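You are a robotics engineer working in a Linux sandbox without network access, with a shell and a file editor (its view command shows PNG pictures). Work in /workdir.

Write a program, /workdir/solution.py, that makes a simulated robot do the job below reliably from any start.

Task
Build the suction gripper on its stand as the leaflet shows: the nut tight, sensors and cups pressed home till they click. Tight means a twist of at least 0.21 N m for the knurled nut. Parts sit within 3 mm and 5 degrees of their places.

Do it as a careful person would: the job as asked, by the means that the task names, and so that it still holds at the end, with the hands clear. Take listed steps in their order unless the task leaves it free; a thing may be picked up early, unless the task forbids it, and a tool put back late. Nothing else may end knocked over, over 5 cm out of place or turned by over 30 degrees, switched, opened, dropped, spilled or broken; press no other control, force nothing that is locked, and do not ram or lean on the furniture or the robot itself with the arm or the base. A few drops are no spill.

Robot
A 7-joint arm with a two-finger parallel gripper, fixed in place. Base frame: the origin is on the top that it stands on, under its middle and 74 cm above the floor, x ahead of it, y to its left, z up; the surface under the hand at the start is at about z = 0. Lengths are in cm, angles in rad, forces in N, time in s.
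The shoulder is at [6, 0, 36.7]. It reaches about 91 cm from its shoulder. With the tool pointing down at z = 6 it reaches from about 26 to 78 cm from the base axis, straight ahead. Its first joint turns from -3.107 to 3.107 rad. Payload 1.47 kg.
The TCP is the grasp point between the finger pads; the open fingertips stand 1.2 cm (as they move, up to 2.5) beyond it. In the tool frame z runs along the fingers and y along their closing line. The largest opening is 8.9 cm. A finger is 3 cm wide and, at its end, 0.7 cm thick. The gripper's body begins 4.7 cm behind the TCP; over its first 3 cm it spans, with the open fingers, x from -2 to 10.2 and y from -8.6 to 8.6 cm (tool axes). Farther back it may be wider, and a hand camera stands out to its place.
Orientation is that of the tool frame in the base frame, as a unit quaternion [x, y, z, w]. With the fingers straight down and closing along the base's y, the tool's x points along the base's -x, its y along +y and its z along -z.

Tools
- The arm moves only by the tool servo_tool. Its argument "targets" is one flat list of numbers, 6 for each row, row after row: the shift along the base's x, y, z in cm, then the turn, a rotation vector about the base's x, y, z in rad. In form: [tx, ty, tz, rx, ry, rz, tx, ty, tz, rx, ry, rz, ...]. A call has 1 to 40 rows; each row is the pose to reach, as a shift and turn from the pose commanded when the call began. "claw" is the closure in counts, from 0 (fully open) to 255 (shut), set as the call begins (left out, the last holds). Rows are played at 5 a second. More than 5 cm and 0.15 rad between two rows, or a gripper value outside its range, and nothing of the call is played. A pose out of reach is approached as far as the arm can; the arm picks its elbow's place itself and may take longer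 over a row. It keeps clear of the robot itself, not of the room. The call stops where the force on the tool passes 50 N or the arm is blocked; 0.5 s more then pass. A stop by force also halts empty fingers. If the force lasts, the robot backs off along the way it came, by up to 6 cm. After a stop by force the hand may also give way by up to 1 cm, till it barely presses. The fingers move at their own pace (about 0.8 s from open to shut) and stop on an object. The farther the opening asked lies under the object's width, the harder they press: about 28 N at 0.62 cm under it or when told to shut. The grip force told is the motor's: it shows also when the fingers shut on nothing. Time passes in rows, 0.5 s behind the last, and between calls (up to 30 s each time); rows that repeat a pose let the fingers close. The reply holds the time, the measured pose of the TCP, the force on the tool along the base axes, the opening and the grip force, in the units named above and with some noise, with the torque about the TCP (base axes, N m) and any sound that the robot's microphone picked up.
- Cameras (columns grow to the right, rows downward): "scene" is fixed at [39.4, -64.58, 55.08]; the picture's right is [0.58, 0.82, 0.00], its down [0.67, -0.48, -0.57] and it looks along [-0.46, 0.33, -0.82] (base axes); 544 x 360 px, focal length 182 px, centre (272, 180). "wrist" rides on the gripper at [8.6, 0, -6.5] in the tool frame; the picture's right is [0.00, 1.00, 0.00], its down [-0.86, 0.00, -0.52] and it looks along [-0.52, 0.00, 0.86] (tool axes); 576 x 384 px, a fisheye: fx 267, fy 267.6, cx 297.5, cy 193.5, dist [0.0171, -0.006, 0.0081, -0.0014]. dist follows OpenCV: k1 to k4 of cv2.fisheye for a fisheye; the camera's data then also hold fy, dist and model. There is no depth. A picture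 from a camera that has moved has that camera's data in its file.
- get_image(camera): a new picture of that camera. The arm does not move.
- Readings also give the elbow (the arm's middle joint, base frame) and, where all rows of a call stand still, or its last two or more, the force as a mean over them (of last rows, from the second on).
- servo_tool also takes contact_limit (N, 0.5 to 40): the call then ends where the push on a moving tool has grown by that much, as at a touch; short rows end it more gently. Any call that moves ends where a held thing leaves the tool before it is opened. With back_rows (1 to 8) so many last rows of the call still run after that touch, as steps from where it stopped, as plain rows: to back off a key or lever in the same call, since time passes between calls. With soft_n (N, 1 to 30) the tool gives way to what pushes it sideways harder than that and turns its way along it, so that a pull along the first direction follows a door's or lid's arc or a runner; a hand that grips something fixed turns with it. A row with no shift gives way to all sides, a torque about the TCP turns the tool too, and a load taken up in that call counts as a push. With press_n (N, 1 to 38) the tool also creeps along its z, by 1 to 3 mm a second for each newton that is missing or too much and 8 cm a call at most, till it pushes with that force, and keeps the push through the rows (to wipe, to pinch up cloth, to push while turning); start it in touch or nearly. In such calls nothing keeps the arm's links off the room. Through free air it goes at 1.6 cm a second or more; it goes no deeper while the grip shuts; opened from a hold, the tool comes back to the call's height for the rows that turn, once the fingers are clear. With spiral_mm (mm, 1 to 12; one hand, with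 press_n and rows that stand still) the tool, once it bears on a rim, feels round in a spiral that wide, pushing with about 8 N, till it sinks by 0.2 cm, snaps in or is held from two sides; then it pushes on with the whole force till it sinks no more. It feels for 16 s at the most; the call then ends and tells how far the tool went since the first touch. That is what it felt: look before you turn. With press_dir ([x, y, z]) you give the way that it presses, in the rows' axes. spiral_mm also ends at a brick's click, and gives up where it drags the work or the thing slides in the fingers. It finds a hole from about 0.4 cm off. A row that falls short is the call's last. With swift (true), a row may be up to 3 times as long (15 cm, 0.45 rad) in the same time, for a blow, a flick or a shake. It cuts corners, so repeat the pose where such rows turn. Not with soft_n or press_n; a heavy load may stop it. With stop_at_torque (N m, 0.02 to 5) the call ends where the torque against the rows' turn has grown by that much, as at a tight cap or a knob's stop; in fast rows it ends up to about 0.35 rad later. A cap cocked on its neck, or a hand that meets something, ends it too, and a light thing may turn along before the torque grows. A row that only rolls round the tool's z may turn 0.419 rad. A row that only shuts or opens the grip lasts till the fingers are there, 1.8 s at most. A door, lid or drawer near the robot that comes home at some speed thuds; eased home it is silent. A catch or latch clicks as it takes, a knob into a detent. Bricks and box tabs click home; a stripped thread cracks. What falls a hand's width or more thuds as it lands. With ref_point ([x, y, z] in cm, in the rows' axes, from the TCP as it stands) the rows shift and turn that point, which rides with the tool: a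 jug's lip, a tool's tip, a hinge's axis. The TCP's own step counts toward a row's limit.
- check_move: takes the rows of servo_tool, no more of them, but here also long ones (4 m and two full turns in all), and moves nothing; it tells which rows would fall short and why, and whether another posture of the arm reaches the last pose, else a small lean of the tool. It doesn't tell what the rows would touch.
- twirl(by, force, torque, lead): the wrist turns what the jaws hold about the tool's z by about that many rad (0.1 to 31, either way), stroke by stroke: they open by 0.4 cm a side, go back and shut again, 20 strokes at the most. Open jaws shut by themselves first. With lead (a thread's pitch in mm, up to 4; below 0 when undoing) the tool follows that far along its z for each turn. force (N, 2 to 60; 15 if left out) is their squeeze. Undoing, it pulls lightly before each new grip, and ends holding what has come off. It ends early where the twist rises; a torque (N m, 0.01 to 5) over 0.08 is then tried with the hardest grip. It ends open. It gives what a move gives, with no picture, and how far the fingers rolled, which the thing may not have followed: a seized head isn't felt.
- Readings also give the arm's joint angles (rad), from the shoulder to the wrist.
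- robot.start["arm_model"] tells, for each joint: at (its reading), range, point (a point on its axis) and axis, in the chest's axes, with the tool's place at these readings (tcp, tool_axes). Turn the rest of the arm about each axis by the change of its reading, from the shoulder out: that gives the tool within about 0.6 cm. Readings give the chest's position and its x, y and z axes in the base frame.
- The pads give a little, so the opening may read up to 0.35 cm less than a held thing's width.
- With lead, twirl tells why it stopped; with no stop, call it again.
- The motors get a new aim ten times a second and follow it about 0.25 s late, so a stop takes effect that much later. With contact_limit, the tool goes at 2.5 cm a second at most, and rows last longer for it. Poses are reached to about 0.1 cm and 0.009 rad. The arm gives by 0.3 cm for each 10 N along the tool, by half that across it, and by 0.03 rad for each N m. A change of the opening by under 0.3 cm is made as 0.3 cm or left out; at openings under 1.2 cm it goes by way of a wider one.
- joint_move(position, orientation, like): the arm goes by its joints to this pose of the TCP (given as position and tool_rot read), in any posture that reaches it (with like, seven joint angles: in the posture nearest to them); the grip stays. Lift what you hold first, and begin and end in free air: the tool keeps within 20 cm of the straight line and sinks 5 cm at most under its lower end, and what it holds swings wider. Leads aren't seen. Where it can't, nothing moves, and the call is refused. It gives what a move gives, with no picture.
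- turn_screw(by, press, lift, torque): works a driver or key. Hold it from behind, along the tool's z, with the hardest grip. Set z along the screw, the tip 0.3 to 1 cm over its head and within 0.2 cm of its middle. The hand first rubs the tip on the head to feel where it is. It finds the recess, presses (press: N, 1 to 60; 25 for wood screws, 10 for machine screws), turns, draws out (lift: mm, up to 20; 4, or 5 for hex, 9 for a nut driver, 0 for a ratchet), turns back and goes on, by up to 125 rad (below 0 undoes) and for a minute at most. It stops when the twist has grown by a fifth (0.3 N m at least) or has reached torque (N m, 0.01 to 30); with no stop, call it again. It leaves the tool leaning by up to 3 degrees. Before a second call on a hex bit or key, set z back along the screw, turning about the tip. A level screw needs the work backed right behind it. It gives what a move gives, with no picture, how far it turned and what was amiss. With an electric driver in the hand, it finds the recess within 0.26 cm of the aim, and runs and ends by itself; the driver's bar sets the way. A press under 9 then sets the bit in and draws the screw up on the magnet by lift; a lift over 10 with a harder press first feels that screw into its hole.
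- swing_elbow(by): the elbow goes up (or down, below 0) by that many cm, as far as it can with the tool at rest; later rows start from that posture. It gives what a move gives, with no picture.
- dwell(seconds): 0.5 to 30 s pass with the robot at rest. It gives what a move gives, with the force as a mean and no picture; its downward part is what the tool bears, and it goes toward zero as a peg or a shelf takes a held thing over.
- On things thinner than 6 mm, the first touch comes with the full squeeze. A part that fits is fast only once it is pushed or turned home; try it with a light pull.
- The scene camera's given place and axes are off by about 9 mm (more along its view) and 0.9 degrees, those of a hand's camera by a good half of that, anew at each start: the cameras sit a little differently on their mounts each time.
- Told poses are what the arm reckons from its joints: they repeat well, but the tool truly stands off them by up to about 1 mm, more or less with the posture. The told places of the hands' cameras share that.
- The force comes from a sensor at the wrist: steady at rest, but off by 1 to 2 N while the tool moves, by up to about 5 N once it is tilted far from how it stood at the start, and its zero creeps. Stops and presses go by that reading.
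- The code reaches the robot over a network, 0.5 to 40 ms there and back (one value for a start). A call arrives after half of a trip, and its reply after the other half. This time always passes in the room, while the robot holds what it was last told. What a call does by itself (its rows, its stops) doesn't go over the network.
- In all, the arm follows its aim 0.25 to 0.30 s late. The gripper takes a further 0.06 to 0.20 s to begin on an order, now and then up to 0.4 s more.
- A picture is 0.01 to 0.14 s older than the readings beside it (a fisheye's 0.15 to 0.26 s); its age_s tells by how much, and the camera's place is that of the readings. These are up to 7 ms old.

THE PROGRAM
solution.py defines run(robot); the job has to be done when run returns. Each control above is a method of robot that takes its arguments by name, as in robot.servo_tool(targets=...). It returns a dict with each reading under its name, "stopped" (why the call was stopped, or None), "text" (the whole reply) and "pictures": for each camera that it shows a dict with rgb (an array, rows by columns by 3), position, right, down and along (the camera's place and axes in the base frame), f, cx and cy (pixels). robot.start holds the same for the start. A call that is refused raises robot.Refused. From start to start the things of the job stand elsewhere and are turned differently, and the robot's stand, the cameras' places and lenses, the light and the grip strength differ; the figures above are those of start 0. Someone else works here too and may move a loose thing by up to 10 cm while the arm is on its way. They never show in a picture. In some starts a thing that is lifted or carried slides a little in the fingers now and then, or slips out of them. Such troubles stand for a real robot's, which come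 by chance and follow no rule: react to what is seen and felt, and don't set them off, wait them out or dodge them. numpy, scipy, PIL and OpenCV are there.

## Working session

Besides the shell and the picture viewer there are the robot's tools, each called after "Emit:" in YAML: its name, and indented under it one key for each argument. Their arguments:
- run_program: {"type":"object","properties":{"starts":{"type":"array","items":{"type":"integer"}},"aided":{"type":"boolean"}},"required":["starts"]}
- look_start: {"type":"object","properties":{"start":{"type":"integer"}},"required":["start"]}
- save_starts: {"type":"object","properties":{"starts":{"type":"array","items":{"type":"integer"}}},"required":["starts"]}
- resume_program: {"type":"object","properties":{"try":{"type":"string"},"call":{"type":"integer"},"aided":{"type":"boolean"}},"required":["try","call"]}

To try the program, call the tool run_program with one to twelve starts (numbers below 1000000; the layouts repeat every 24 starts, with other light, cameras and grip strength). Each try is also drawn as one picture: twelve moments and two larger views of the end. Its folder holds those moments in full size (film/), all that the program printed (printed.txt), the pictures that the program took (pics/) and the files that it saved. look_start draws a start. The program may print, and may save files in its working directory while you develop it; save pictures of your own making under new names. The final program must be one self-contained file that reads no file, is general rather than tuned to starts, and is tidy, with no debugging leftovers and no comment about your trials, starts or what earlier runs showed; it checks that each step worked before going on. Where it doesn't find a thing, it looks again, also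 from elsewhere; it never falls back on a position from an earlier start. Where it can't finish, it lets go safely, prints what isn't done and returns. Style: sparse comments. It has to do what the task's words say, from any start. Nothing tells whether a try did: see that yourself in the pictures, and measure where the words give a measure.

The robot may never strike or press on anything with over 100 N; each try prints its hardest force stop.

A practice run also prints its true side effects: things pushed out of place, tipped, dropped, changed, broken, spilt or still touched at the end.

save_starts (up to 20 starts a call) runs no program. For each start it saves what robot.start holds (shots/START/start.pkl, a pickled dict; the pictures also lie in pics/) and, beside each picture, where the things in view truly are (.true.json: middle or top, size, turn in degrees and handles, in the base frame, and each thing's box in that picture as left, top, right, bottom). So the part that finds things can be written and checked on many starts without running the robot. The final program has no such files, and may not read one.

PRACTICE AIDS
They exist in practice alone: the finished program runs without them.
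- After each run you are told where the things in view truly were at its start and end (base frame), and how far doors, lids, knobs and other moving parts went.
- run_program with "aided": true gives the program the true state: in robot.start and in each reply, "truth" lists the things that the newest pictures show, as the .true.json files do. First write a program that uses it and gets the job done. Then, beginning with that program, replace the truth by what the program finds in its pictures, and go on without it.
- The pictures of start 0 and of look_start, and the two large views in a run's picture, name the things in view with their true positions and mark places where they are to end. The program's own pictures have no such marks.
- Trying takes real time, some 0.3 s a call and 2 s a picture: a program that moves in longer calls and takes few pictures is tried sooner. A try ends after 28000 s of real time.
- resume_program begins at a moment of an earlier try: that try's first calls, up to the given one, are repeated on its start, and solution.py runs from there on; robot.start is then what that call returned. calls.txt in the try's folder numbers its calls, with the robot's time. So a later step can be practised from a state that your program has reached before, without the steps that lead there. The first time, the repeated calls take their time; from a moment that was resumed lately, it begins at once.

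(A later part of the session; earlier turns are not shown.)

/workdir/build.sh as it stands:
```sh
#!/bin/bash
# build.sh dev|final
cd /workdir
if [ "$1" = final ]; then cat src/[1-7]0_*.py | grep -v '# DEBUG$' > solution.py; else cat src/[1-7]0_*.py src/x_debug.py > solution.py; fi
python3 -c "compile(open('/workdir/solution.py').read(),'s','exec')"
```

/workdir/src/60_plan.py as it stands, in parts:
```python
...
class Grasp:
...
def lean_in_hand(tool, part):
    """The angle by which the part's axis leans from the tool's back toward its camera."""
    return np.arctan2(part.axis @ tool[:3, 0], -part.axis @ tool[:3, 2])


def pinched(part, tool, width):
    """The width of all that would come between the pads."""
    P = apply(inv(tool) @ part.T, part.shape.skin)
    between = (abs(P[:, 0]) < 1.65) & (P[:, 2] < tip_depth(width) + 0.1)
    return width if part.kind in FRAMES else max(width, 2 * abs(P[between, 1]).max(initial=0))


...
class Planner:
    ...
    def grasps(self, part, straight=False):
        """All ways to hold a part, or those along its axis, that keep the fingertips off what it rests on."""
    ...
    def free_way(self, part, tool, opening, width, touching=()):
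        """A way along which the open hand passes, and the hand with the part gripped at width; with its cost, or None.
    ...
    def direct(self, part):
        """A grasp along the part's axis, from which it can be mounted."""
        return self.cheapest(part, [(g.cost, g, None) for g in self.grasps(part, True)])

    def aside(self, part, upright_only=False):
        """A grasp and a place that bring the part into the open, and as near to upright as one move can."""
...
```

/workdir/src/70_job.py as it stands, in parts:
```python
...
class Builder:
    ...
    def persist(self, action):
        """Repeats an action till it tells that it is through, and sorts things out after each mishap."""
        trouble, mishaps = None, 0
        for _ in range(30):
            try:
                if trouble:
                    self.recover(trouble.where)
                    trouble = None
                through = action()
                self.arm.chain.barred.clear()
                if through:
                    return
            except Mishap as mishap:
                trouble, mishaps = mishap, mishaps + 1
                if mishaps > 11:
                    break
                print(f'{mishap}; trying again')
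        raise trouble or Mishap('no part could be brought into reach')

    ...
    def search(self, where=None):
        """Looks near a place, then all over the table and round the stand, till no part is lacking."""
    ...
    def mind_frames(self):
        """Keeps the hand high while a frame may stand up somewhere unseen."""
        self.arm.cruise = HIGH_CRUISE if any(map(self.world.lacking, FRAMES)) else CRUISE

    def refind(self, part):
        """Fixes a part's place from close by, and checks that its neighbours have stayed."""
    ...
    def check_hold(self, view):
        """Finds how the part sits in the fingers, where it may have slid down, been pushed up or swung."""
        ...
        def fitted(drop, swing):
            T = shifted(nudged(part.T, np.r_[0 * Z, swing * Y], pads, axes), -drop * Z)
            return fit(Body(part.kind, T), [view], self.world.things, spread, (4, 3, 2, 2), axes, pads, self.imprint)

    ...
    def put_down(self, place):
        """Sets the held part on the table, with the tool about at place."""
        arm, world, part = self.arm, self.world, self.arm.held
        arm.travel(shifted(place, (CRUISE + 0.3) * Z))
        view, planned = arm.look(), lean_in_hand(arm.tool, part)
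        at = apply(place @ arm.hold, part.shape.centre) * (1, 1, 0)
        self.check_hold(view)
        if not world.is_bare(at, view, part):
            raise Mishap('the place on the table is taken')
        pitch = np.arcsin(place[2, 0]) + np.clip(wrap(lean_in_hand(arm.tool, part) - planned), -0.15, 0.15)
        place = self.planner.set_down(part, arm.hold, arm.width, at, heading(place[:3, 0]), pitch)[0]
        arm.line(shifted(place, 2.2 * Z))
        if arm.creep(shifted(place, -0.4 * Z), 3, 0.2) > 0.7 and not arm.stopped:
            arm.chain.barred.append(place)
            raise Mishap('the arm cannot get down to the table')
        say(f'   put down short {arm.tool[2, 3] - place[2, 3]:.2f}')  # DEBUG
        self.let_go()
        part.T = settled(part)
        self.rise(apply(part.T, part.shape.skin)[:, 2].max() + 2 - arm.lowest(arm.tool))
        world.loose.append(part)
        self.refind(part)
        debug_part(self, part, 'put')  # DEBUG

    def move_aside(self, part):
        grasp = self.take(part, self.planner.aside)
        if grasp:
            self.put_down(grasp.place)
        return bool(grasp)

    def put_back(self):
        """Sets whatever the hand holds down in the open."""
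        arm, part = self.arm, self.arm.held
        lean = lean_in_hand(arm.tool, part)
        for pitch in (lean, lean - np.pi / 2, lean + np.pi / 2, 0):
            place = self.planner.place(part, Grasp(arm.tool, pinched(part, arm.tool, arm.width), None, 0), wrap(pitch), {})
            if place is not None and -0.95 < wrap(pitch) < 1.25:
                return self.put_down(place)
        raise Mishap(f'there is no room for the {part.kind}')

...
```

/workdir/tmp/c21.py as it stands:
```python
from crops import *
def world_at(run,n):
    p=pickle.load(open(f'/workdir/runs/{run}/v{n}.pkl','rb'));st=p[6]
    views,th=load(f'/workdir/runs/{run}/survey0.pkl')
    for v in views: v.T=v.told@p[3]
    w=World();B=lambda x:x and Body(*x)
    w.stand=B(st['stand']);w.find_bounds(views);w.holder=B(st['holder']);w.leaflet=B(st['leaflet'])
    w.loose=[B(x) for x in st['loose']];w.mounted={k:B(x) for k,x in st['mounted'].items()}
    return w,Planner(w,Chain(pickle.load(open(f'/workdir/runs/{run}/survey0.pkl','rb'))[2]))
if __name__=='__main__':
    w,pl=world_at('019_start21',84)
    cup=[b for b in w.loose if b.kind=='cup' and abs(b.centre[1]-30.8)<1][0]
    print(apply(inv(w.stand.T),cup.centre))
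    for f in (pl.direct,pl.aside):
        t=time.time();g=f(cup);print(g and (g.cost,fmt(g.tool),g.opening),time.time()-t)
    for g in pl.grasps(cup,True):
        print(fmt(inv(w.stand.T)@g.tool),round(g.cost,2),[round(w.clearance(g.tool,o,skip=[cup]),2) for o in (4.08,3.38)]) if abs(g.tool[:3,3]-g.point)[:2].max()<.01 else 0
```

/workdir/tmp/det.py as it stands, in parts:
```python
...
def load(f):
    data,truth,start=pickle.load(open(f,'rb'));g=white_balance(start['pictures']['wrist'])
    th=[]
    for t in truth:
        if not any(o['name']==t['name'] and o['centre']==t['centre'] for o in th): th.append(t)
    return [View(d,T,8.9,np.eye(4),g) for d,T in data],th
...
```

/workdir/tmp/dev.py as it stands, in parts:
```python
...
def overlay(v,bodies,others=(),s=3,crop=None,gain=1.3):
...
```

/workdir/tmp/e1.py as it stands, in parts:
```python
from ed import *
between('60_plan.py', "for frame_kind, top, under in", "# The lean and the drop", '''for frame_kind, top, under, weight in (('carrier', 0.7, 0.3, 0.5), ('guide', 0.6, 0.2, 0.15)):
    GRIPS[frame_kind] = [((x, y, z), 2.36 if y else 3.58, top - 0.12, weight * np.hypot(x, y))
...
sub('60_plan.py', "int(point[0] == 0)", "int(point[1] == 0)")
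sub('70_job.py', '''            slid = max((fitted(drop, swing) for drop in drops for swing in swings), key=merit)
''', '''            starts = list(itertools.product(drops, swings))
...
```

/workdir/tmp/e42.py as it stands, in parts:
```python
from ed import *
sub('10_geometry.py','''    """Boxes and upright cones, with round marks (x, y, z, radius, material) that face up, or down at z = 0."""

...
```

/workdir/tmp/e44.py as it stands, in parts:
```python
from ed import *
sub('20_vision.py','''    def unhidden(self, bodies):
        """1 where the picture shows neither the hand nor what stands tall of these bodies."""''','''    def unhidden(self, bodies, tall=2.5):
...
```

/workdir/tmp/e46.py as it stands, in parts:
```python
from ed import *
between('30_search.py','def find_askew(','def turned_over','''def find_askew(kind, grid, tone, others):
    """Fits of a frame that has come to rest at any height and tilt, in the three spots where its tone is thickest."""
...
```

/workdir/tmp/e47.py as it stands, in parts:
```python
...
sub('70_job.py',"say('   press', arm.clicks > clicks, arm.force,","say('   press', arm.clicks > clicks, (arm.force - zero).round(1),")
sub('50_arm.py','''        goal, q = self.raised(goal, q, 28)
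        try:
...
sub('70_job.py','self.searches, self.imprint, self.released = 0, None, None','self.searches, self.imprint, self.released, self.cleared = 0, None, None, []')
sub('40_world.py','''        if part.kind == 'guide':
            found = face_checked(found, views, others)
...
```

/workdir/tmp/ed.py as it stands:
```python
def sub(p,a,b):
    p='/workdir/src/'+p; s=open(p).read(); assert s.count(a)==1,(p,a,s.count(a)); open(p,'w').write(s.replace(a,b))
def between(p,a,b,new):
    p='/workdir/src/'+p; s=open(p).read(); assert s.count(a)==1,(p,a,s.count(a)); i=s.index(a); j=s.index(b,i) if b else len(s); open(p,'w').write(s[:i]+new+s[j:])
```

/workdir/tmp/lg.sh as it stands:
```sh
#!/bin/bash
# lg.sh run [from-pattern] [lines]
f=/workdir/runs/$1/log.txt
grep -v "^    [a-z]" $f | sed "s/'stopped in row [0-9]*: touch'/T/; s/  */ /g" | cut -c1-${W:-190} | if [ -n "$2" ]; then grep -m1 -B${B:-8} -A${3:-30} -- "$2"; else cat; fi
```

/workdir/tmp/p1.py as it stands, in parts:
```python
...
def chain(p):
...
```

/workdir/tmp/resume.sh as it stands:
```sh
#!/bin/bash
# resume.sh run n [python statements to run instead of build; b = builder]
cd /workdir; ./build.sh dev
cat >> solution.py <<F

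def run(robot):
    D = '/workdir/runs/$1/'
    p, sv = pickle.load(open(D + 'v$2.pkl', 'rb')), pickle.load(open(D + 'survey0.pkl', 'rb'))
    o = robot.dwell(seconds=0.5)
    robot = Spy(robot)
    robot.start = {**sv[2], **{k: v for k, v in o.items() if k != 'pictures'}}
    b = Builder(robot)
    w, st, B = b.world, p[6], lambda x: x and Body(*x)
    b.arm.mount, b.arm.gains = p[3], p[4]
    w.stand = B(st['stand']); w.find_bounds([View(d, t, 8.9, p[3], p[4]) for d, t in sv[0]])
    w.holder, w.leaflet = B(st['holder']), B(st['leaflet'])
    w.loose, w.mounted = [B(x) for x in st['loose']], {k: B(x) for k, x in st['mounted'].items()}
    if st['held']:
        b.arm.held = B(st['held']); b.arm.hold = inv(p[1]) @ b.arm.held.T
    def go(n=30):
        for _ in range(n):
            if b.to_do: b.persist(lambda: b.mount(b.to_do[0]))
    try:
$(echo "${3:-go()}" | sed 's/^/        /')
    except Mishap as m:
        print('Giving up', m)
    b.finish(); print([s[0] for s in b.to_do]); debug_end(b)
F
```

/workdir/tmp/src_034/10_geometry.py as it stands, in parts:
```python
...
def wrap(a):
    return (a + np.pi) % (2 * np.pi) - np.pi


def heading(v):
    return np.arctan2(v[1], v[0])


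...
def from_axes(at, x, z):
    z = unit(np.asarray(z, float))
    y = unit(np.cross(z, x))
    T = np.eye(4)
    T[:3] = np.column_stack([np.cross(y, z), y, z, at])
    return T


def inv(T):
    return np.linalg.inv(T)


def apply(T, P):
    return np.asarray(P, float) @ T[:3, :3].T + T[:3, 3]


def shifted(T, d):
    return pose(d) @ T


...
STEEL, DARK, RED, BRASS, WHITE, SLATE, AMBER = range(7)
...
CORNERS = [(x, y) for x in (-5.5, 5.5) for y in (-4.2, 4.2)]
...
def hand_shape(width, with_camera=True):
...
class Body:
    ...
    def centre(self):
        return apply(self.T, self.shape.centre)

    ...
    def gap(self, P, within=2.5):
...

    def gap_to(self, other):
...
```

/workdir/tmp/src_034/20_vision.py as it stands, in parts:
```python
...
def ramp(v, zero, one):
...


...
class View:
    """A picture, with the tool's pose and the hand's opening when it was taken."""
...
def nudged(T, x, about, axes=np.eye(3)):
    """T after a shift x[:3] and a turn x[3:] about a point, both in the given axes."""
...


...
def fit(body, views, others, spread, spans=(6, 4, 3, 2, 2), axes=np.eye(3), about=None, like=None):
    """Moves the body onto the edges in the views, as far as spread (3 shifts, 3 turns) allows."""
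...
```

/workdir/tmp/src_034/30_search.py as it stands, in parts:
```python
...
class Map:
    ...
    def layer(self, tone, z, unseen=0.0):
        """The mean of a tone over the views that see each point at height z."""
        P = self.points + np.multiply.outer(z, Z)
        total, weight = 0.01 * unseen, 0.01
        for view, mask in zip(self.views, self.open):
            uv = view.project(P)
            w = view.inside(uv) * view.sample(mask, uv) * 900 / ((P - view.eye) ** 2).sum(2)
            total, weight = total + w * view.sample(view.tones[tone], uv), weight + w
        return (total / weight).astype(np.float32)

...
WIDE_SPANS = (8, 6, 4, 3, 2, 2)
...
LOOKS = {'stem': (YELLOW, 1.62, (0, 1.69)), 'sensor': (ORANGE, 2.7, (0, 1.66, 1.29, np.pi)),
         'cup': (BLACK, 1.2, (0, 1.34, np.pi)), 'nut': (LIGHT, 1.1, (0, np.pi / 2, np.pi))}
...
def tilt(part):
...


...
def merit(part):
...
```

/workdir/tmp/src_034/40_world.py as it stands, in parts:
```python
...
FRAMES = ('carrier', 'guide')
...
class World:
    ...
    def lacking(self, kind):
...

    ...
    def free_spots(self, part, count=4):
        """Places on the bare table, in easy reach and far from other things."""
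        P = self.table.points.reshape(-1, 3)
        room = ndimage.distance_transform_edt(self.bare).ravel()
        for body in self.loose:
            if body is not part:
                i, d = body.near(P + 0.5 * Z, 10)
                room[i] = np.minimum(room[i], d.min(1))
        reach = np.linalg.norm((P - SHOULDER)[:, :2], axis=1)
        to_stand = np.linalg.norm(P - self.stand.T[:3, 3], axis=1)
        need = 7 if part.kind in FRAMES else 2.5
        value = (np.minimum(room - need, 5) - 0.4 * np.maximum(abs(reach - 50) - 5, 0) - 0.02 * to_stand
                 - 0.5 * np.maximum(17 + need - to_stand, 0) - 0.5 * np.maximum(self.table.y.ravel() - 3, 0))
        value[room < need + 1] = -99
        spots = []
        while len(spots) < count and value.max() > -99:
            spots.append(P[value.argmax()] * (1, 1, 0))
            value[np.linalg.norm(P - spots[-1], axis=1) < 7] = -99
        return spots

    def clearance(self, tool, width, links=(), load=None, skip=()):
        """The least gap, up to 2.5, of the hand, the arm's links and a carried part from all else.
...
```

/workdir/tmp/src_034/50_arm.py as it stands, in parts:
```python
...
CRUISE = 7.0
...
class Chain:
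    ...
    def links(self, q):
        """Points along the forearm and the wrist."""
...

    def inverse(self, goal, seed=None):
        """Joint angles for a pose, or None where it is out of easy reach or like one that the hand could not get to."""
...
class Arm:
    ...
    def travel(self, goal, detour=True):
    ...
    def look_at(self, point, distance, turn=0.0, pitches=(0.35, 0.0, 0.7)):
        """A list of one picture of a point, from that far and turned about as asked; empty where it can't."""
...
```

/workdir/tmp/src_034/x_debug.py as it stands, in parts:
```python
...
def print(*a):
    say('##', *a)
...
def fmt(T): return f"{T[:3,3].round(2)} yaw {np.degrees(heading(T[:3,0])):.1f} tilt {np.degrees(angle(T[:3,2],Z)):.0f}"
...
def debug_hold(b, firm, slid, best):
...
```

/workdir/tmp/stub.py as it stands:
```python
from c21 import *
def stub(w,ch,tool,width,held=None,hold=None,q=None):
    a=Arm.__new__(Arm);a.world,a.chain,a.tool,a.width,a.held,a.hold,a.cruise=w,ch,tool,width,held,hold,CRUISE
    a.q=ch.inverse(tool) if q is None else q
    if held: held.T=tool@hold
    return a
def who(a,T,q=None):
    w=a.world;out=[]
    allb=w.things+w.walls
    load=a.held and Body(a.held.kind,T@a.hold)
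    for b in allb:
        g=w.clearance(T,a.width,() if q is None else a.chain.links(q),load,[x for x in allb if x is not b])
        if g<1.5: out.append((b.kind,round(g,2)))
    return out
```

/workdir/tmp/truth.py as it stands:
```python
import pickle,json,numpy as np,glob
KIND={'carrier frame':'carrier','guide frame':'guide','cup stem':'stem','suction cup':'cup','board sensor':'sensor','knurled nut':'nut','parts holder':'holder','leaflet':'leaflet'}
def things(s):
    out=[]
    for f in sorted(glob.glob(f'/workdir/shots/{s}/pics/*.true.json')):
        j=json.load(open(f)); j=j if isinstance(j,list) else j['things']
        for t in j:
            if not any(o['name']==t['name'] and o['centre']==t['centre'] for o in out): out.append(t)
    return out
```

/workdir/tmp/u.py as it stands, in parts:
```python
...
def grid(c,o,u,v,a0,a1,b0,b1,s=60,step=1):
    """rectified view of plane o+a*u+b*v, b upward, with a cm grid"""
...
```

```bash
cd /workdir/tmp; export OMP_NUM_THREADS=1 OPENBLAS_NUM_THREADS=1; ls ../runs/034_start110 | grep "^v" | tr -d 'v.pkl' | sort -n | tr '\n' ' ' | cut -c1-900; echo; cat det.py | head -12; cat > c40.py <<'F'
from stub import *
ns=sorted(int(f.split('/v')[-1][:-4]) for f in glob.glob('/workdir/runs/034_start110/v*.pkl'))
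for m in (268,304,340,380,414,452,619):
    n=[k for k in ns if k>m][0]
    w,pl=world_at('034_start110',n)
    gg=[b for b in w.loose if b.kind=='guide']
    if not gg: continue
    g=gg[0]; skin=apply(g.T,g.shape.skin)
    print(n,fmt(inv(w.stand.T)@g.T),[(b.kind,round(g.gap_to(b),2)) for b in w.things if b is not g and b.gap(skin)<1])
    t=time.time();d=pl.direct(g);a=pl.aside(g);print(d and d.cost,a and a.cost,time.time()-t)
    gs=list(pl.grasps(g));ok=[x for x in gs if w.clearance(x.tool,x.width+.8,skip=[g])>=.25]
    ok2=[x for x in ok if pl.chain.inverse(x.tool) is not None]
    print(len(gs),len(ok),len(ok2),[(apply(inv(g.T),x.point).round(1).tolist(),round(x.cost,2)) for x in sorted(ok2,key=lambda x:x.cost)[:5]])
F
python3 c40.py
```

```text
1 5 9 12 16 20 23 27 30 33 37 41 45 50 55 60 64 69 75 79 83 86 92 99 104 108 111 115 121 127 133 137 150 157 162 166 171 178 182 186 191 198 202 206 210 216 221 225 231 237 240 244 248 260 264 268 272 276 279 280 285 296 300 304 308 312 315 316 320 332 336 340 344 348 351 352 356 372 376 380 383 387 390 391 395 406 410 414 417 421 425 426 432 444 448 452 457 461 466 472 477 481 486 492 496 500 504 510 513 517 520 521 525 540 544 548 551 555 558 559 564 575 579 583 587 591 594 595 600 611 615 619 623 627 630 631 636 648 652 656 660 664 667 668 673 684 688 692 696 700 703 704 709 720 724 728 731 735 738 739 744 755 759 763 766 770 773 774 779 794 798 802 806 810 813 814 819 830 834 838 842 846 849 850 855 866 870 874 877 881 884 885 890 901 905 909 913 917 920 921 926 

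from dev import *
from truth import KIND
NOLOG=1;_p=print;exec(open('/workdir/src/x_debug.py').read());print=_p
def load(f):
    data,truth,start=pickle.load(open(f,'rb'));g=white_balance(start['pictures']['wrist'])
    th=[]
    for t in truth:
        if not any(o['name']==t['name'] and o['centre']==t['centre'] for o in th): th.append(t)
    return [View(d,T,8.9,np.eye(4),g) for d,T in data],th
def detect(views,th,verbose=True):
    t0=time.time();w=World();w.stand=find_stand(views[:2]);mount=calibrate([w.stand],views,w.things,np.eye(4));w.find_bounds(views);w.find_frames(views);t1=time.time()
    sc=0;mount=calibrate([w.stand,w.holder]+w.loose,views,w.things,mount);t2=time.time()
272 [5.73 6.89 2.25] yaw 169.8 tilt 20 [('stand', np.float64(0.33)), ('holder', np.float64(0.62)), ('leaflet', np.float64(-0.03))]
None None 6.990453481674194
3500 71 22 [([-5.5, 4.2, 0.2], np.float64(1.41)), ([-5.5, 4.2, 0.6], np.float64(1.41)), ([-5.5, 4.2, 0.2], np.float64(1.49)), ([-5.5, 4.2, 0.6], np.float64(1.49)), ([-5.5, 4.2, 0.6], np.float64(1.51))]
308 [5.28 7.88 2.21] yaw 174.2 tilt 19 [('stand', np.float64(0.4)), ('leaflet', np.float64(0.02))]
None None 5.95831036567688
3466 62 0 []
344 [2.43 7.5  0.69] yaw 173.4 tilt 5 [('stand', np.float64(0.07)), ('leaflet', np.float64(-0.15))]
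None None 0.7612574100494385
1856 5 2 [([-5.5, -4.2, 0.6], np.float64(2.38)), ([-5.5, -4.2, 0.6], np.float64(2.59))]
383 [3.98 9.73 0.57] yaw 178.1 tilt 5 [('stand', np.float64(0.06)), ('leaflet', np.float64(-0.14))]
None None 0.8379426002502441
1452 16 0 []
417 [0.8  7.71 0.79] yaw -165.5 tilt 5 [('stand', np.float64(-0.03)), ('leaflet', np.float64(-0.13))]
None None 0.6873061656951904
1774 6 0 []
457 [0.82 7.81 0.68] yaw -165.8 tilt 5 [('stand', np.float64(-0.03)), ('leaflet', np.float64(-0.15)), ('stem', np.float64(0.49))]
None None 0.7716841697692871
1876 7 3 [([-0.0, -0.0, 0.6], np.float64(0.54)), ([-0.0, -0.0, 0.6], np.float64(0.55)), ([-0.0, -0.0, 0.6], np.float64(2.22))]
623 [0.73 8.29 0.69] yaw -166.3 tilt 5 [('stand', np.float64(0.04)), ('leaflet', np.float64(-0.11))]
None None 0.6241023540496826
1942 2 0 []
```

```bash
cd /workdir/tmp; export OMP_NUM_THREADS=1 OPENBLAS_NUM_THREADS=1; cat > c41.py <<'F'
from stub import *
for n in (272,344,457):
    w,pl=world_at('034_start110',n)
    g=[b for b in w.loose if b.kind=='guide'][0]
    gs=list(pl.grasps(g));ok=[x for x in gs if w.clearance(x.tool,x.width+.8,skip=[g])>=.25 and pl.chain.inverse(x.tool) is not None]
    touching=[(b,g.gap_to(b)) for b in w.things if b is not g and b.kind!='holder' and g.gap_to(b)<0.2]
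    print(n,[(b.kind,round(x,2)) for b,x in touching],'leaflet',fmt(inv(w.stand.T)@w.leaflet.T), 'axis',(inv(w.stand.T)@g.T)[:3,2].round(2))
    for x in sorted(ok,key=lambda x:x.cost)[:8]:
        q=pl.chain.inverse(x.tool)
        print(' ',apply(inv(g.T),x.point).round(1),fmt(inv(w.stand.T)@x.tool),'links',round(w.clearance(x.tool,x.width,pl.chain.links(q),skip=[g]),2),'graze',round(Body('hand',x.tool,hand_shape(round(x.width+.8,1))).gap(apply(g.T,g.shape.skin)),2),'way',bool(pl.free_way(g,x.tool,x.width+.8,x.width,touching)),'empty way',bool(pl.free_way(g,x.tool,x.width+.8,0)))
F
python3 c41.py
```

```text
272 [('leaflet', np.float64(-0.03))] leaflet [-3.43 12.98  0.  ] yaw -4.6 tilt 63 axis [0.12 0.32 0.94]
  [-5.5  4.2  0.2] [10.6   1.66  5.47] yaw 79.1 tilt 168 links 0.37 graze 0.42 way False empty way True
  [-5.5  4.2  0.6] [10.64  1.79  5.85] yaw 79.1 tilt 168 links 0.46 graze 0.42 way False empty way True
  [-5.5  4.2  0.2] [10.55  1.42  5.46] yaw 79.4 tilt 173 links 0.3 graze 0.42 way False empty way True
  [-5.5  4.2  0.6] [10.6   1.55  5.84] yaw 79.4 tilt 173 links 0.3 graze 0.42 way False empty way True
  [-5.5  4.2  0.6] [10.61  1.6   5.8 ] yaw 78.7 tilt 162 links 0.26 graze 0.42 way False empty way True
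  [-5.5  4.2  0.2] [10.65  1.95  5.53] yaw 79.1 tilt 168 links 0.29 graze 0.42 way False empty way True
  [-5.5  4.2  0.6] [10.66  1.88  5.89] yaw 78.7 tilt 162 links 0.56 graze 0.42 way False empty way False
  [-5.5  4.2  0.6] [10.53  1.21  5.73] yaw 79.1 tilt 168 links 0.61 graze 0.42 way False empty way True
344 [('stand', np.float64(0.07)), ('leaflet', np.float64(-0.15))] leaflet [-3.43 12.98  0.  ] yaw -4.6 tilt 63 axis [ 0.09 -0.01  1.  ]
  [-5.5 -4.2  0.6] [ 8.55 10.55  2.91] yaw -96.7 tilt 175 links 0.25 graze 0.42 way False empty way False
  [-5.5 -4.2  0.6] [ 8.5  10.1   2.91] yaw -96.7 tilt 175 links 0.47 graze -0.01 way False empty way False
457 [('stand', np.float64(-0.03)), ('leaflet', np.float64(-0.15))] leaflet [-3.43 12.98  0.  ] yaw -4.6 tilt 63 axis [0.09 0.02 1.  ]
  [-0.  -0.   0.6] [0.62 7.76 3.26] yaw 14.2 tilt 175 links 0.27 graze 0.41 way False empty way True
  [-0.  -0.   0.6] [0.63 7.76 3.26] yaw 14.2 tilt 174 links 0.27 graze 0.41 way False empty way True
  [-0.  -0.   0.6] [0.11 7.63 3.43] yaw 14.2 tilt 169 links 0.22 graze 0.41 way False empty way True
```

```bash
cd /workdir/tmp; cat > e2.py <<'F'
from ed import *
sub('70_job.py', '"""Keeps the hand high while a frame may stand up somewhere unseen."""', '"""Keeps the hand high while a frame may hang from it, or stand up somewhere unseen."""')
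sub('70_job.py', "arm.travel(shifted(place, (CRUISE + 0.3) * Z))", "arm.travel(shifted(place, (arm.cruise + 0.3) * Z))")
sub('70_job.py', '''        world.loose.append(part)
        self.refind(part)
''', '''        world.loose.append(part)
        self.mind_frames()
        self.refind(part)
''')
sub('70_job.py', '''        if grasp:
            self.put_down(grasp.place)
''', '''        if grasp:
            self.mind_frames()
            self.put_down(grasp.place)
''')
sub('40_world.py', '''                 - 0.5 * np.maximum(17 + need - to_stand, 0) - 0.5 * np.maximum(self.table.y.ravel() - 3, 0))
''', '''                 - 0.5 * np.maximum(17 + need - to_stand, 0) - 0.5 * np.maximum(self.table.y.ravel() - 3, 0)
                 - 0.4 * np.maximum(-P[:, 0], 0))
''')
F
python3 e2.py; cd ..; ./build.sh dev; cd tmp; export OMP_NUM_THREADS=1 OPENBLAS_NUM_THREADS=1; cat > c42.py <<'F'
from stub import *
w,pl=world_at('034_start112',132)
g=[b for b in w.loose if b.kind=='carrier'][0]
t=time.time();a=pl.aside(g);print(a.cost,apply(inv(g.T),a.point).round(1),fmt(a.tool),fmt(a.place),time.time()-t)
for n in (140,):
    p=pickle.load(open(f'/workdir/runs/034_start112/v{n}.pkl','rb'))
    w,pl=world_at('034_start112',n); part=Body(*p[6]['held'])
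    b=Builder.__new__(Builder); b.world=w; b.imprint=None; b.arm=stub(w,pl.chain,p[1],p[2],part,inv(p[1])@part.T)
    import dev; globals()['debug_hold']=lambda *a:None
    Builder.check_hold.__globals__['debug_hold']=lambda s,f,sl,be: print(merit(f),merit(sl),fmt(be.T),be.centre)
    t=time.time();b.check_hold(View(*p[:5])); print(time.time()-t,[x for x in p[5] if 'carrier' in x['name']])
F
python3 c42.py; ls ../runs/034_start112 | grep "^v" | tr -d 'v.pkl' | sort -n | tr '\n' ' '
```

```text
5.638576292549371 [-5.5  4.2  0.7] [31.88 18.43  9.31] yaw 84.9 tilt 128 [43.54 -4.19  2.64] yaw -14.7 tilt 179 0.44889116287231445
0.07291795291356654 0.36068879270015014 [38.14 -8.41  7.55] yaw -105.8 tilt 1 [38.15826285 -8.40636185  8.7501295 ]
1.0947232246398926 [{'name': 'carrier frame', 'centre': [38.5, -8.6, 4.6], 'size': [13.4, 11.0, 2.4], 'yaw': -104.0, 'tilt': 43, 'foot_top_z': [0.0, 9.2]}]
1 4 7 10 14 18 23 26 30 33 36 40 44 49 55 59 63 68 74 79 93 97 101 105 119 123 127 132 140 144 148 168 174 
```

```bash
cd /workdir/tmp; export OMP_NUM_THREADS=1 OPENBLAS_NUM_THREADS=1; sed -n 1,40p dev.py | grep -n "def " ; cat > c43.py <<'F'
from stub import *
n=140
p=pickle.load(open(f'/workdir/runs/034_start112/v{n}.pkl','rb'))
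w,pl=world_at('034_start112',n); part=Body(*p[6]['held']); v=View(*p[:5]); tool=p[1]
print(fmt(tool),(inv(tool)@part.T).round(2))
axes,pads=tool[:3,:3],apply(tool,1.8*Z)
res=[]
for sw in np.arange(-1.5,1.51,0.05):
  for drop in (0,0.4,0.8):
    T=shifted(nudged(part.T,np.r_[0*Z,sw*Y],pads,axes),-drop*Z)
    b=fit(Body('carrier',T),[v],w.things,(0.5,0.05,0.5,0.005,0.06,0.02),(8,6,4,3,2,2),axes,pads)
    res.append((merit(b),sw,drop,b))
res.sort(key=lambda r:-r[0])
for r in res[:6]: print(round(r[0],2),round(r[1],2),r[2],r[3].seen,fmt(r[3].T),r[3].centre.round(1))
im=overlay(v,[res[0][3]]) if 0 else None
cv2.imwrite('o.png',cv2.resize(np.clip(v.rgb,0,255).astype(np.uint8)[...,::-1],None,fx=1.5,fy=1.5))
F
python3 c43.py
```

```text
6:def oldview(f,mount=None,width=8.9):
9:def overlay(v,bodies,others=(),s=3,crop=None,gain=1.3):
22:def dims(items):
[43.71 -4.25 10.09] yaw -14.7 tilt 179 [[-0.    1.   -0.02 -4.19]
 [ 1.    0.   -0.    5.49]
 [-0.   -0.02 -1.    2.69]
 [ 0.    0.    0.    1.  ]]
0.74 0.8 0 71 [39.25 -8.8   3.7 ] yaw -104.1 tilt 42 [38.5 -8.6  4.6]
0.69 0.75 0.4 109 [39.32 -8.78  3.7 ] yaw -104.4 tilt 43 [38.5 -8.6  4.6]
0.69 0.7 0.8 108 [39.29 -8.79  3.67] yaw -104.4 tilt 43 [38.5 -8.6  4.6]
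0.68 0.65 0.8 108 [39.31 -8.78  3.69] yaw -104.4 tilt 43 [38.5 -8.6  4.6]
0.68 0.6 0.8 109 [39.31 -8.78  3.69] yaw -104.4 tilt 43 [38.5 -8.6  4.6]
0.68 0.65 0.4 107 [39.31 -8.78  3.69] yaw -104.4 tilt 43 [38.5 -8.6  4.6]
```

View /workdir/tmp/o.png

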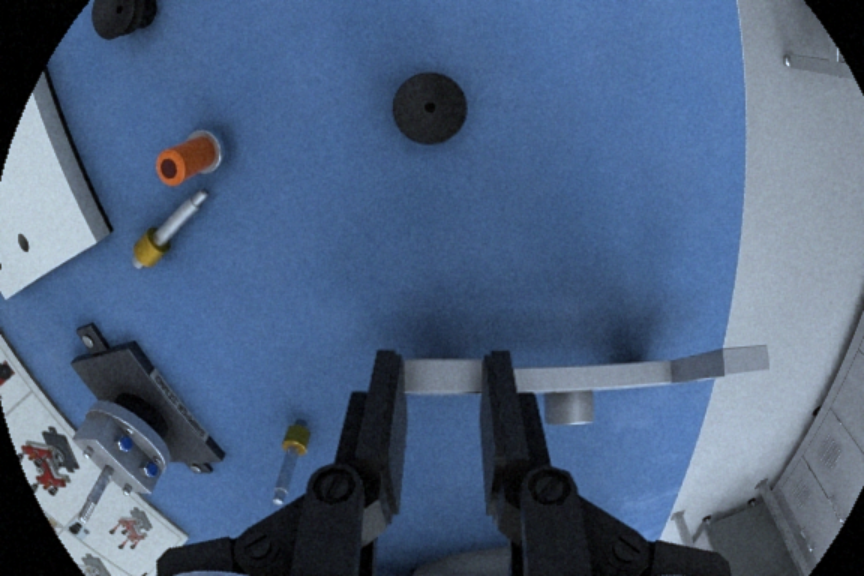

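```bash
cd /workdir/tmp; export OMP_NUM_THREADS=1 OPENBLAS_NUM_THREADS=1; cat > e3.py <<'F'
from ed import *
between('70_job.py', "        def fitted(drop, swing):", "        debug_hold(", '''        def fitted(drop, swing, spread=spread, spans=(4, 3, 2, 2)):
            T = shifted(nudged(part.T, np.r_[0 * Z, swing * Y], pads, axes), -drop * Z)
            return fit(Body(part.kind, T), [view], self.world.things, spread, spans, axes, pads, self.imprint)

        best = firm = fitted(0, 0)
        slid = firm  # DEBUG
        if merit(firm) < (0.5 if part.kind == 'cup' else 0.75):
            swings = (0, 0.07, -0.07, 0.14, -0.14) if self.imprint and part.kind in ('stem', 'sensor') else (0,)
            drops = np.arange(-0.5, 1.1 if part.kind in FRAMES else 1.8, 0.25)
            slid = max((fitted(drop, swing) for drop in drops for swing in swings), key=merit)
            if part.kind in FRAMES and merit(slid) < 0.4:
                slid = max((fitted(0.4, swing, (0.5, 0.05, 0.5, 0.005, 0.06, 0.02), WIDE_SPANS)
                            for swing in np.arange(-1.5, 1.5, 0.05)), key=merit)
            if merit(slid) > max(merit(firm) + 0.15, 0.38 if self.imprint and firm.seen else 0.45):
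                best = slid
''')
F
python3 e3.py; cd ..; ./build.sh dev; cd tmp; python3 c42.py; cd ..; grep -h "hold@" runs/03[0-4]*/log.txt | awk '{print}' | grep " Y" | sed 's/  */ /g' | python3 -c "
import sys,re
v=[float(re.search(r'\] ([\d.]+) \d+ slid',l).group(1)) for l in sys.stdin]
import numpy as np; print(len(v),np.sort(v)[:25])"
```

```text
5.638576292549371 [-5.5  4.2  0.7] [31.88 18.43  9.31] yaw 84.9 tilt 128 [43.54 -4.19  2.64] yaw -14.7 tilt 179 0.4483950138092041
0.07291795291356654 0.6857917098239514 [39.32 -8.78  3.7 ] yaw -104.4 tilt 43 [38.52389043 -8.57018229  4.57347346]
1.2177882194519043 [{'name': 'carrier frame', 'centre': [38.5, -8.6, 4.6], 'size': [13.4, 11.0, 2.4], 'yaw': -104.0, 'tilt': 43, 'foot_top_z': [0.0, 9.2]}]
63 [0.07 0.08 0.08 0.09 0.1  0.22 0.23 0.26 0.27 0.3  0.3  0.31 0.39 0.45
 0.49 0.49 0.49 0.51 0.75 0.76 0.76 0.77 0.77 0.77 0.77]
```

```bash
cd /workdir; tmp/resume.sh 034_start112 132 'b.arm.shift(6*Z); go(1)'; tail -5 solution.py
```

```text
    try:
        b.arm.shift(6*Z); go(1)
    except Mishap as m:
        print('Giving up', m)
    b.finish(); print([s[0] for s in b.to_do]); debug_end(b)
```

Emit:
resume_program:
  try: "034_start112"
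  call: 132
  aided: true

```text
start 112: the program ran to its end; ended at 299 s after 64 calls; force stops 0; side effects: none; picture: runs/035_start112/film.png
truly, at the start (base frame, cm): carrier frame middle [19.8, 24.7, 1.2], turned 7.0 degrees; guide frame middle [1.8, 33.7, 0.5], turned -119.0 degrees; cup stem middle [34.9, 7.9, 3.2], turned 78.0 degrees; cup stem middle [53.7, 31.5, 3.2], turned 62.0 degrees; cup stem middle [48.6, 12.2, 3.2], turned 128.0 degrees; cup stem middle [74.9, 35.1, 3.2], turned 3.0 degrees; suction cup middle [42.7, 31.4, 1.1], turned 131.0 degrees; suction cup middle [60.1, 5.4, 1.1], turned -134.0 degrees; suction cup middle [69.3, 8.0, 1.1], turned -67.0 degrees; suction cup middle [75.2, 9.1, 1.1], turned -142.0 degrees; board sensor middle [62.5, 37.0, 2.0], turned -36.0 degrees; board sensor middle [52.4, 3.9, 2.0], turned 98.0 degrees; knurled nut middle [40.8, 13.9, 0.8], turned -132.0 degrees; leaflet middle [36.0, 46.6, 13.3], turned -3.0 degrees
truly, at the end (base frame, cm): carrier frame middle [38.0, 21.5, 7.4], turned -180.0 degrees; guide frame middle [1.8, 33.7, 0.5], turned -119.0 degrees; cup stem middle [34.9, 7.9, 3.2], turned 78.0 degrees; cup stem middle [53.7, 31.5, 3.2], turned 62.0 degrees; cup stem middle [48.6, 12.2, 3.2], turned 128.0 degrees; cup stem middle [74.9, 35.1, 3.2], turned 3.0 degrees; suction cup middle [51.0, -5.7, 1.1], turned 98.0 degrees; suction cup middle [60.1, 5.4, 1.1], turned -134.0 degrees; suction cup middle [69.3, 8.0, 1.1], turned -67.0 degrees; suction cup middle [75.2, 9.1, 1.1], turned -142.0 degrees; board sensor middle [62.5, 37.0, 2.0], turned -36.0 degrees; board sensor middle [52.4, 3.9, 2.0], turned 98.0 degrees; knurled nut middle [59.9, -3.5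, 0.8], turned 141.0 degrees; leaflet middle [36.0, 46.6, 13.3], turned -3.0 degrees; parts holder middle [61.0, 20.5, 0.8], turned 0.0 degrees
the carrier slipped out; trying again | ['stem', 'stem', 'stem', 'stem', 'guide', 'nut', 'sensor', 'sensor', 'cup', 'cup', 'cup', 'cup'] [63 calls, 10 pictures, 135 s, cpu 6]
```

```bash
cd /workdir; W=220 tmp/lg.sh 035_start112
```

```text
 take carrier [37.32 17.45 4.36] yaw -5.1 tilt 53 by [31.88 18.43 9.31] yaw 84.9 tilt 128 open 3.9 cost 5.64 legs 2 [43.54 -4.19 2.64] yaw -14.7 tilt 179
 |4 201.1 [31.85, 18.37, 16.63] F [1.3, 2.1, -0.9] w 3.83 ['out of reach, approached as far as the arm can: row 1']
 elbow [-1.8 -7.1 -1.1] [-1.2 -4.9 -0.5] 0.09 1.0
 seen@6 [37.31 17.45 4.36] yaw -5.1 tilt 52 score 0.93 124 err [ 0. 0.1 -0. ] T52 Y-5.0
 width 2.41 point [-0.01 -0.03 1.98]
 |10 210.2 [31.86, 18.52, 16.61] F [1.1, 2.3, -0.8] w 0.0 ['stopped in row 5: the held thing left the tool; the commanded pose is now the measured one']
## the carrier slipped out; trying again
world@24 stand [38.08 21.56 -0. ] yaw -0.1 tilt 0 mount [ 0.12 -0.09 -0.09] extent [-58. 60. -41. 37.] leaflet 0.00 lacking []
 take carrier [37.13 18.18 5.04] yaw -4.1 tilt 67 by [31.61 17.9 10.05] yaw 85.8 tilt 117 open 3.9 cost 6.25 legs 2 [43.62 -4.22 2.7 ] yaw -14.7 tilt 176
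 seen@30 [37.14 18.19 5.06] yaw -4.0 tilt 66 score 0.79 108 err [0.1 0.1 0. ] T66 Y-4.0
 width 2.41 point [0.05 0.02 1.88]
 hold@39 w 2.41 firm [-0.04 -0.07 -0.1 ] [-0.2 -0.2 0.2] 0.91 103 slid [-0.04 -0.07 -0.1 ] [-0.2 -0.2 0.2] 0.91 103 err [0.1 0. 0. ] T0 Y-105.0 
 |41 264.7 [43.57, -4.33, 2.66] F [0.3, -0.3, -2.3] w 2.41 [T]
 |42 265.6 [43.62, -4.32, 2.65] F [0.0, -0.3, -2.2] w 2.41 [T]
 put down short -0.04
 put@45 [38.17 -8.45 -0. ] yaw -104.9 tilt 0 score 0.82 186 err [ 0.1 0.1 -0. ] T0 Y-105.0
 take carrier [38.17 -8.45 -0. ] yaw -104.9 tilt 0 by [38.17 -8.45 2.54] yaw 75.1 tilt 180 open 5.1 cost 0.24 legs 2 False
 seen@49 [38.18 -8.44 -0.02] yaw -104.9 tilt 0 score 0.78 154 err [ 0.1 0.1 -0. ] T0 Y-105.0
 width 3.6 point [-0.02 0.01 1.85]
 hold@56 w 3.6 firm [-0.04 -0.05 0.02] [-0. -0.1 -0.2] 0.86 103 slid [-0.04 -0.05 0.02] [-0. -0.1 -0.2] 0.86 103 err [0. 0. 0.] T0 Y180.0 
 base moved [-0.01 -0.06 -0. ] 0.10 score 0.75 55
 |59 294.7 [38.17, 21.45, 8.76] F [0.0, 0.2, -2.1] w 3.6 [T]
 sink short 0.00 off [ 0.03 -0.01]
 confirm carrier [ 0.03 0.01 -0.01] score 0.90 129
 mounted@62 [38.1 21.52 6.19] yaw 0.2 tilt 0 score 0.90 129 err [ 0.1 0. -0. ] T0 Y-180.0
## ['stem', 'stem', 'stem', 'stem', 'guide', 'nut', 'sensor', 'sensor', 'cup', 'cup', 'cup', 'cup']
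```

```bash
cd /workdir; ./build.sh final; wc solution.py; grep -n "DEBUG\|say(\|debug_\|truth\|pickle\|open(" solution.py; awk 'length>120{print FILENAME":"NR": "length}' solution.py; cat > tmp/lint.py <<'F'
import ast,collections,builtins,re
src=open('/workdir/solution.py').read();t=ast.parse(src)
loads=collections.Counter(n.id for n in ast.walk(t) if isinstance(n,ast.Name) and isinstance(n.ctx,ast.Load))
attrs=collections.Counter(n.attr for n in ast.walk(t) if isinstance(n,ast.Attribute) and isinstance(n.ctx,ast.Load))
defined=set()
for n in ast.walk(t):
    if isinstance(n,(ast.FunctionDef,ast.ClassDef)):
        defined.add(n.name)
        if not loads[n.name] and not attrs[n.name] and not n.name.startswith('__'): print('unused def',n.name)
    if isinstance(n,ast.Name) and isinstance(n.ctx,ast.Store): defined.add(n.id)
    if isinstance(n,ast.arg): defined.add(n.arg)
    if isinstance(n,ast.alias):
        defined.add(n.asname or n.name)
        if not loads[n.asname or n.name]: print('unused import',n.name)
    if isinstance(n,ast.ExceptHandler) and n.name: defined.add(n.name)
    if isinstance(n,ast.Attribute) and isinstance(n.ctx,ast.Store) and not attrs[n.attr]: print('unread attr',n.attr,n.lineno)
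print('undefined',[k for k in loads if k not in defined and not hasattr(builtins,k)])
for f in ast.walk(t):
    if isinstance(f,ast.FunctionDef):
        L={n.id for n in ast.walk(f) if isinstance(n,ast.Name) and isinstance(n.ctx,ast.Load)}
        S={n.id for n in ast.walk(f) if isinstance(n,ast.Name) and isinstance(n.ctx,ast.Store)}|{a.arg for a in f.args.args}
        u=S-L-{'_','self'}
        if u: print('unused local',f.name,u)
for n in t.body:
    if isinstance(n,ast.Assign):
        for m in ast.walk(n):
            if isinstance(m,ast.Name) and isinstance(m.ctx,ast.Store) and not loads[m.id]: print('unused global',m.id)
F
python3 tmp/lint.py
```

```text
 1995 12726 99447 solution.py
solution.py:200: 126
solution.py:301: 126
solution.py:374: 122
solution.py:613: 125
solution.py:680: 125
solution.py:835: 127
solution.py:868: 123
solution.py:920: 123
solution.py:922: 123
solution.py:1068: 123
solution.py:1339: 124
solution.py:1401: 124
solution.py:1512: 128
solution.py:1637: 124
solution.py:1695: 121
solution.py:1804: 123
unused def run
undefined []
```

```bash
cd /workdir; for n in 200 301 374 613 680 835 868 920 922 1068 1339 1401 1512 1637 1695 1804; do sed -n "${n}p" solution.py; done; echo; grep -n "#" solution.py | grep -v "# ----" | cut -c1-170
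```

```text
                     [(x, y, z, 0.44, DARK) for x, y in CORNERS for z in (0, 1)] + [(0, 0, z, 0.46, DARK) for z in (0, 2.4)]),
                solid * (1 - warm) * ramp(level, 60, 95), ramp(np.hypot(*np.gradient(level)) / np.sqrt(level + 10), 0.1, 0.8),
        i, faint = i[keep], faint[keep] | (is_mark[i] & (material[i] == DARK) & (body.shape.material == DARK).all())[keep]
        P = np.vstack([ring(r, 0.9 * (facing > 0), 12, (x, y + along)) for r, along in ((0.85, 0), (0.4, 2.2), (0.4, -2.2))])
    rest = min(LOOKS[part.kind][2] if part.kind in LOOKS else (0, np.pi / 2, np.pi), key=lambda lean: abs(lean - tilt(part)))
                cover = [b for b in self.things if b.kind in ('plinth', 'leaflet') or (tone == LIGHT and b.kind not in COUNTS)]
                peaks = [T[:3, 3] for _, T in grid.peaks(grid.layer(tone, floor + z), pattern, 2.5, [0], 30, 1.5, allowed)]
            self.mounted = {step: b for step, b in self.mounted.items() if b.kind != 'stem' or not self.has_left(b, views)}
            if self.lacking(kind) and all(np.linalg.norm((b.T - seat)[:3, 3]) > 1.2 or b.kind != kind for b in self.loose):
            found = [self.inverse(goal, [a, 0.3, 0, 1.9, 0, bend, wrap(a - heading(goal[:3, 0]))]) for bend in (0.9, -0.5)]
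                            yield Grasp(from_axes(at, x, z), width, point, effort + 2 * (1 - hold) + 0.4 * abs(aside), neat)
                        best = replace(grasp, cost=cost + more + found[0], opening=width + slack, way=found[1], place=place)
            turns = heading(self.world.stand.T[:3, 0]) - now + np.array([0, 0.5, -0.5, 1.1, -1.1, 1.57, -1.57, 2.2, -2.2, 3.14])
                    views += self.arm.look_at(apply(world.stand.T, at), 22, wrap(1.26 * k + self.searches) / 2, (0.7, 0.35))
        """Brings the fingers to a part by the grasp that plan gives; returns that grasp, or None where there is none."""
            place = self.planner.place(part, Grasp(arm.tool, pinched(part, arm.tool, arm.width), None, 0), wrap(pitch), {})

72:# The mix of R, G and B in which each material stands out; steel can be lighter or darker than its ground.
75:# Materials in the same group differ little from each other.
658:# Each small part's tone, where that lies along its axis, and the tilts at which the part comes to rest.
771:# The least share of its outline that must show for a part to count as seen.
1253:# Where each part may be held: the point, its width there, how far the fingertips reach past it, and the cost.
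1261:# The lean and the drop from which each part still settles upright.
1264:# The shapes have no holes, so a gap below this tells that one thing passes through the other.
1527:# The steps of the leaflet: the part, what it goes on, and its seat there.
1532:# How far above its seat a part can first touch, and how far above it it may rest once it is in its hole.
1535:# Where to look, in the stand's axes, from how far, and how the camera is turned.
1542:# How far the arm gives across the tool for each newton; giving way by that much keeps a push straight.
```

```bash
cd /workdir/tmp; cat > e4.py <<'F'
from ed import *
sub('10_geometry.py','''[(x, y, z, 0.44, DARK) for x, y in CORNERS for z in (0, 1)] + [(0, 0, z, 0.46, DARK) for z in (0, 2.4)]),''',
'''[(x, y, z, 0.44, DARK) for x, y in CORNERS for z in (0, 1)]
                     + [(0, 0, z, 0.46, DARK) for z in (0, 2.4)]),''')
sub('20_vision.py','''solid * (1 - warm) * ramp(level, 60, 95), ramp(np''','''solid * (1 - warm) * ramp(level, 60, 95),
                ramp(np''')
sub('20_vision.py','''        i, faint = i[keep], faint[keep] | (is_mark[i] & (material[i] == DARK) & (body.shape.material == DARK).all())[keep]
''','''        faint |= is_mark[i] & (material[i] == DARK) & (body.shape.material == DARK).all()
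        i, faint = i[keep], faint[keep]
''')
sub('30_search.py','''(x, y + along)) for r, along in ((0.85''','''(x, y + along))
                       for r, along in ((0.85''')
sub('30_search.py','''    rest = min(LOOKS[part.kind][2] if part.kind in LOOKS else (0, np.pi / 2, np.pi), key=lambda lean: abs(lean - tilt(part)))
''','''    leans = LOOKS[part.kind][2] if part.kind in LOOKS else (0, np.pi / 2, np.pi)
    rest = min(leans, key=lambda lean: abs(lean - tilt(part)))
''')
sub('40_world.py','''cover = [b for b in self.things if b.kind in ('plinth', 'leaflet') or (tone''','''cover = [b for b in self.things
                         if b.kind in ('plinth', 'leaflet') or (tone''')
sub('40_world.py','''                peaks = [T[:3, 3] for _, T in grid.peaks(grid.layer(tone, floor + z), pattern, 2.5, [0], 30, 1.5, allowed)]
''','''                layer = grid.layer(tone, floor + z)
                peaks = [T[:3, 3] for _, T in grid.peaks(layer, pattern, 2.5, [0], 30, 1.5, allowed)]
''')
sub('40_world.py','''for step, b in self.mounted.items() if b.kind != 'stem' or''','''for step, b in self.mounted.items()
                            if b.kind != 'stem' or''')
sub('40_world.py','''            if self.lacking(kind) and all(np.linalg.norm((b.T - seat)[:3, 3]) > 1.2 or b.kind != kind for b in self.loose):
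''','''            taken = any(b.kind == kind and np.linalg.norm((b.T - seat)[:3, 3]) <= 1.2 for b in self.loose)
            if self.lacking(kind) and not taken:
''')
sub('50_arm.py','''            found = [self.inverse(goal, [a, 0.3, 0, 1.9, 0, bend, wrap(a - heading(goal[:3, 0]))]) for bend in (0.9, -0.5)]
''','''            roll = wrap(a - heading(goal[:3, 0]))
            found = [self.inverse(goal, [a, 0.3, 0, 1.9, 0, bend, roll]) for bend in (0.9, -0.5)]
''')
sub('60_plan.py','''                            yield Grasp(from_axes(at, x, z), width, point, effort + 2 * (1 - hold) + 0.4 * abs(aside), neat)
''','''                            total = effort + 2 * (1 - hold) + 0.4 * abs(aside)
                            yield Grasp(from_axes(at, x, z), width, point, total, neat)
''')
sub('60_plan.py','''opening=width + slack, way=found[1], place=place)''','''opening=width + slack, way=found[1],
                                       place=place)''')
sub('60_plan.py','''            turns = heading(self.world.stand.T[:3, 0]) - now + np.array([0, 0.5, -0.5, 1.1, -1.1, 1.57, -1.57, 2.2, -2.2, 3.14])
''','''            offsets = np.array([0, 0.5, -0.5, 1.1, -1.1, 1.57, -1.57, 2.2, -2.2, 3.14])
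            turns = heading(self.world.stand.T[:3, 0]) - now + offsets
''')
sub('70_job.py','''                    views += self.arm.look_at(apply(world.stand.T, at), 22, wrap(1.26 * k + self.searches) / 2, (0.7, 0.35))
''','''                    turn = wrap(1.26 * k + self.searches) / 2
                    views += self.arm.look_at(apply(world.stand.T, at), 22, turn, (0.7, 0.35))
''')
sub('70_job.py','returns that grasp, or None where there is none."""','returns it, or None where there is none."""')
sub('70_job.py','''        lean = lean_in_hand(arm.tool, part)
        for pitch in (lean, lean - np.pi / 2, lean + np.pi / 2, 0):
            place = self.planner.place(part, Grasp(arm.tool, pinched(part, arm.tool, arm.width), None, 0), wrap(pitch), {})
''','''        lean, grasp = lean_in_hand(arm.tool, part), Grasp(arm.tool, pinched(part, arm.tool, arm.width), None, 0)
        for pitch in (lean, lean - np.pi / 2, lean + np.pi / 2, 0):
            place = self.planner.place(part, grasp, wrap(pitch), {})
''')
F
python3 e4.py; cd ..; ./build.sh final; awk 'length>120{print FILENAME":"NR": "length}' solution.py; python3 tmp/lint.py; md5sum solution.py
```

```text
unused def run
undefined []
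6b3cf73fe316ec3d1f56269d4f2b5257  solution.py
```

```bash
cd /workdir/tmp; cat > e5.py <<'F'
from ed import *
sub('30_search.py','total, weight = 0.01 * unseen, 0.01','total, weight = np.full(self.x.shape, 0.01 * unseen), 0.01')
sub('70_job.py','''    except Mishap as mishap:
        print(f'Giving up: {mishap}.')''','''    except (Mishap, robot.Refused) as trouble:
        print(f'Giving up: {trouble}.')''')
F
python3 e5.py; cd ..; ./build.sh final; python3 tmp/lint.py; md5sum solution.py; cp solution.py tmp/final_a.py
```

```text
unused def run
undefined []
a200fe5641c42c4dde0e6dc8fb5b120b  solution.py
```

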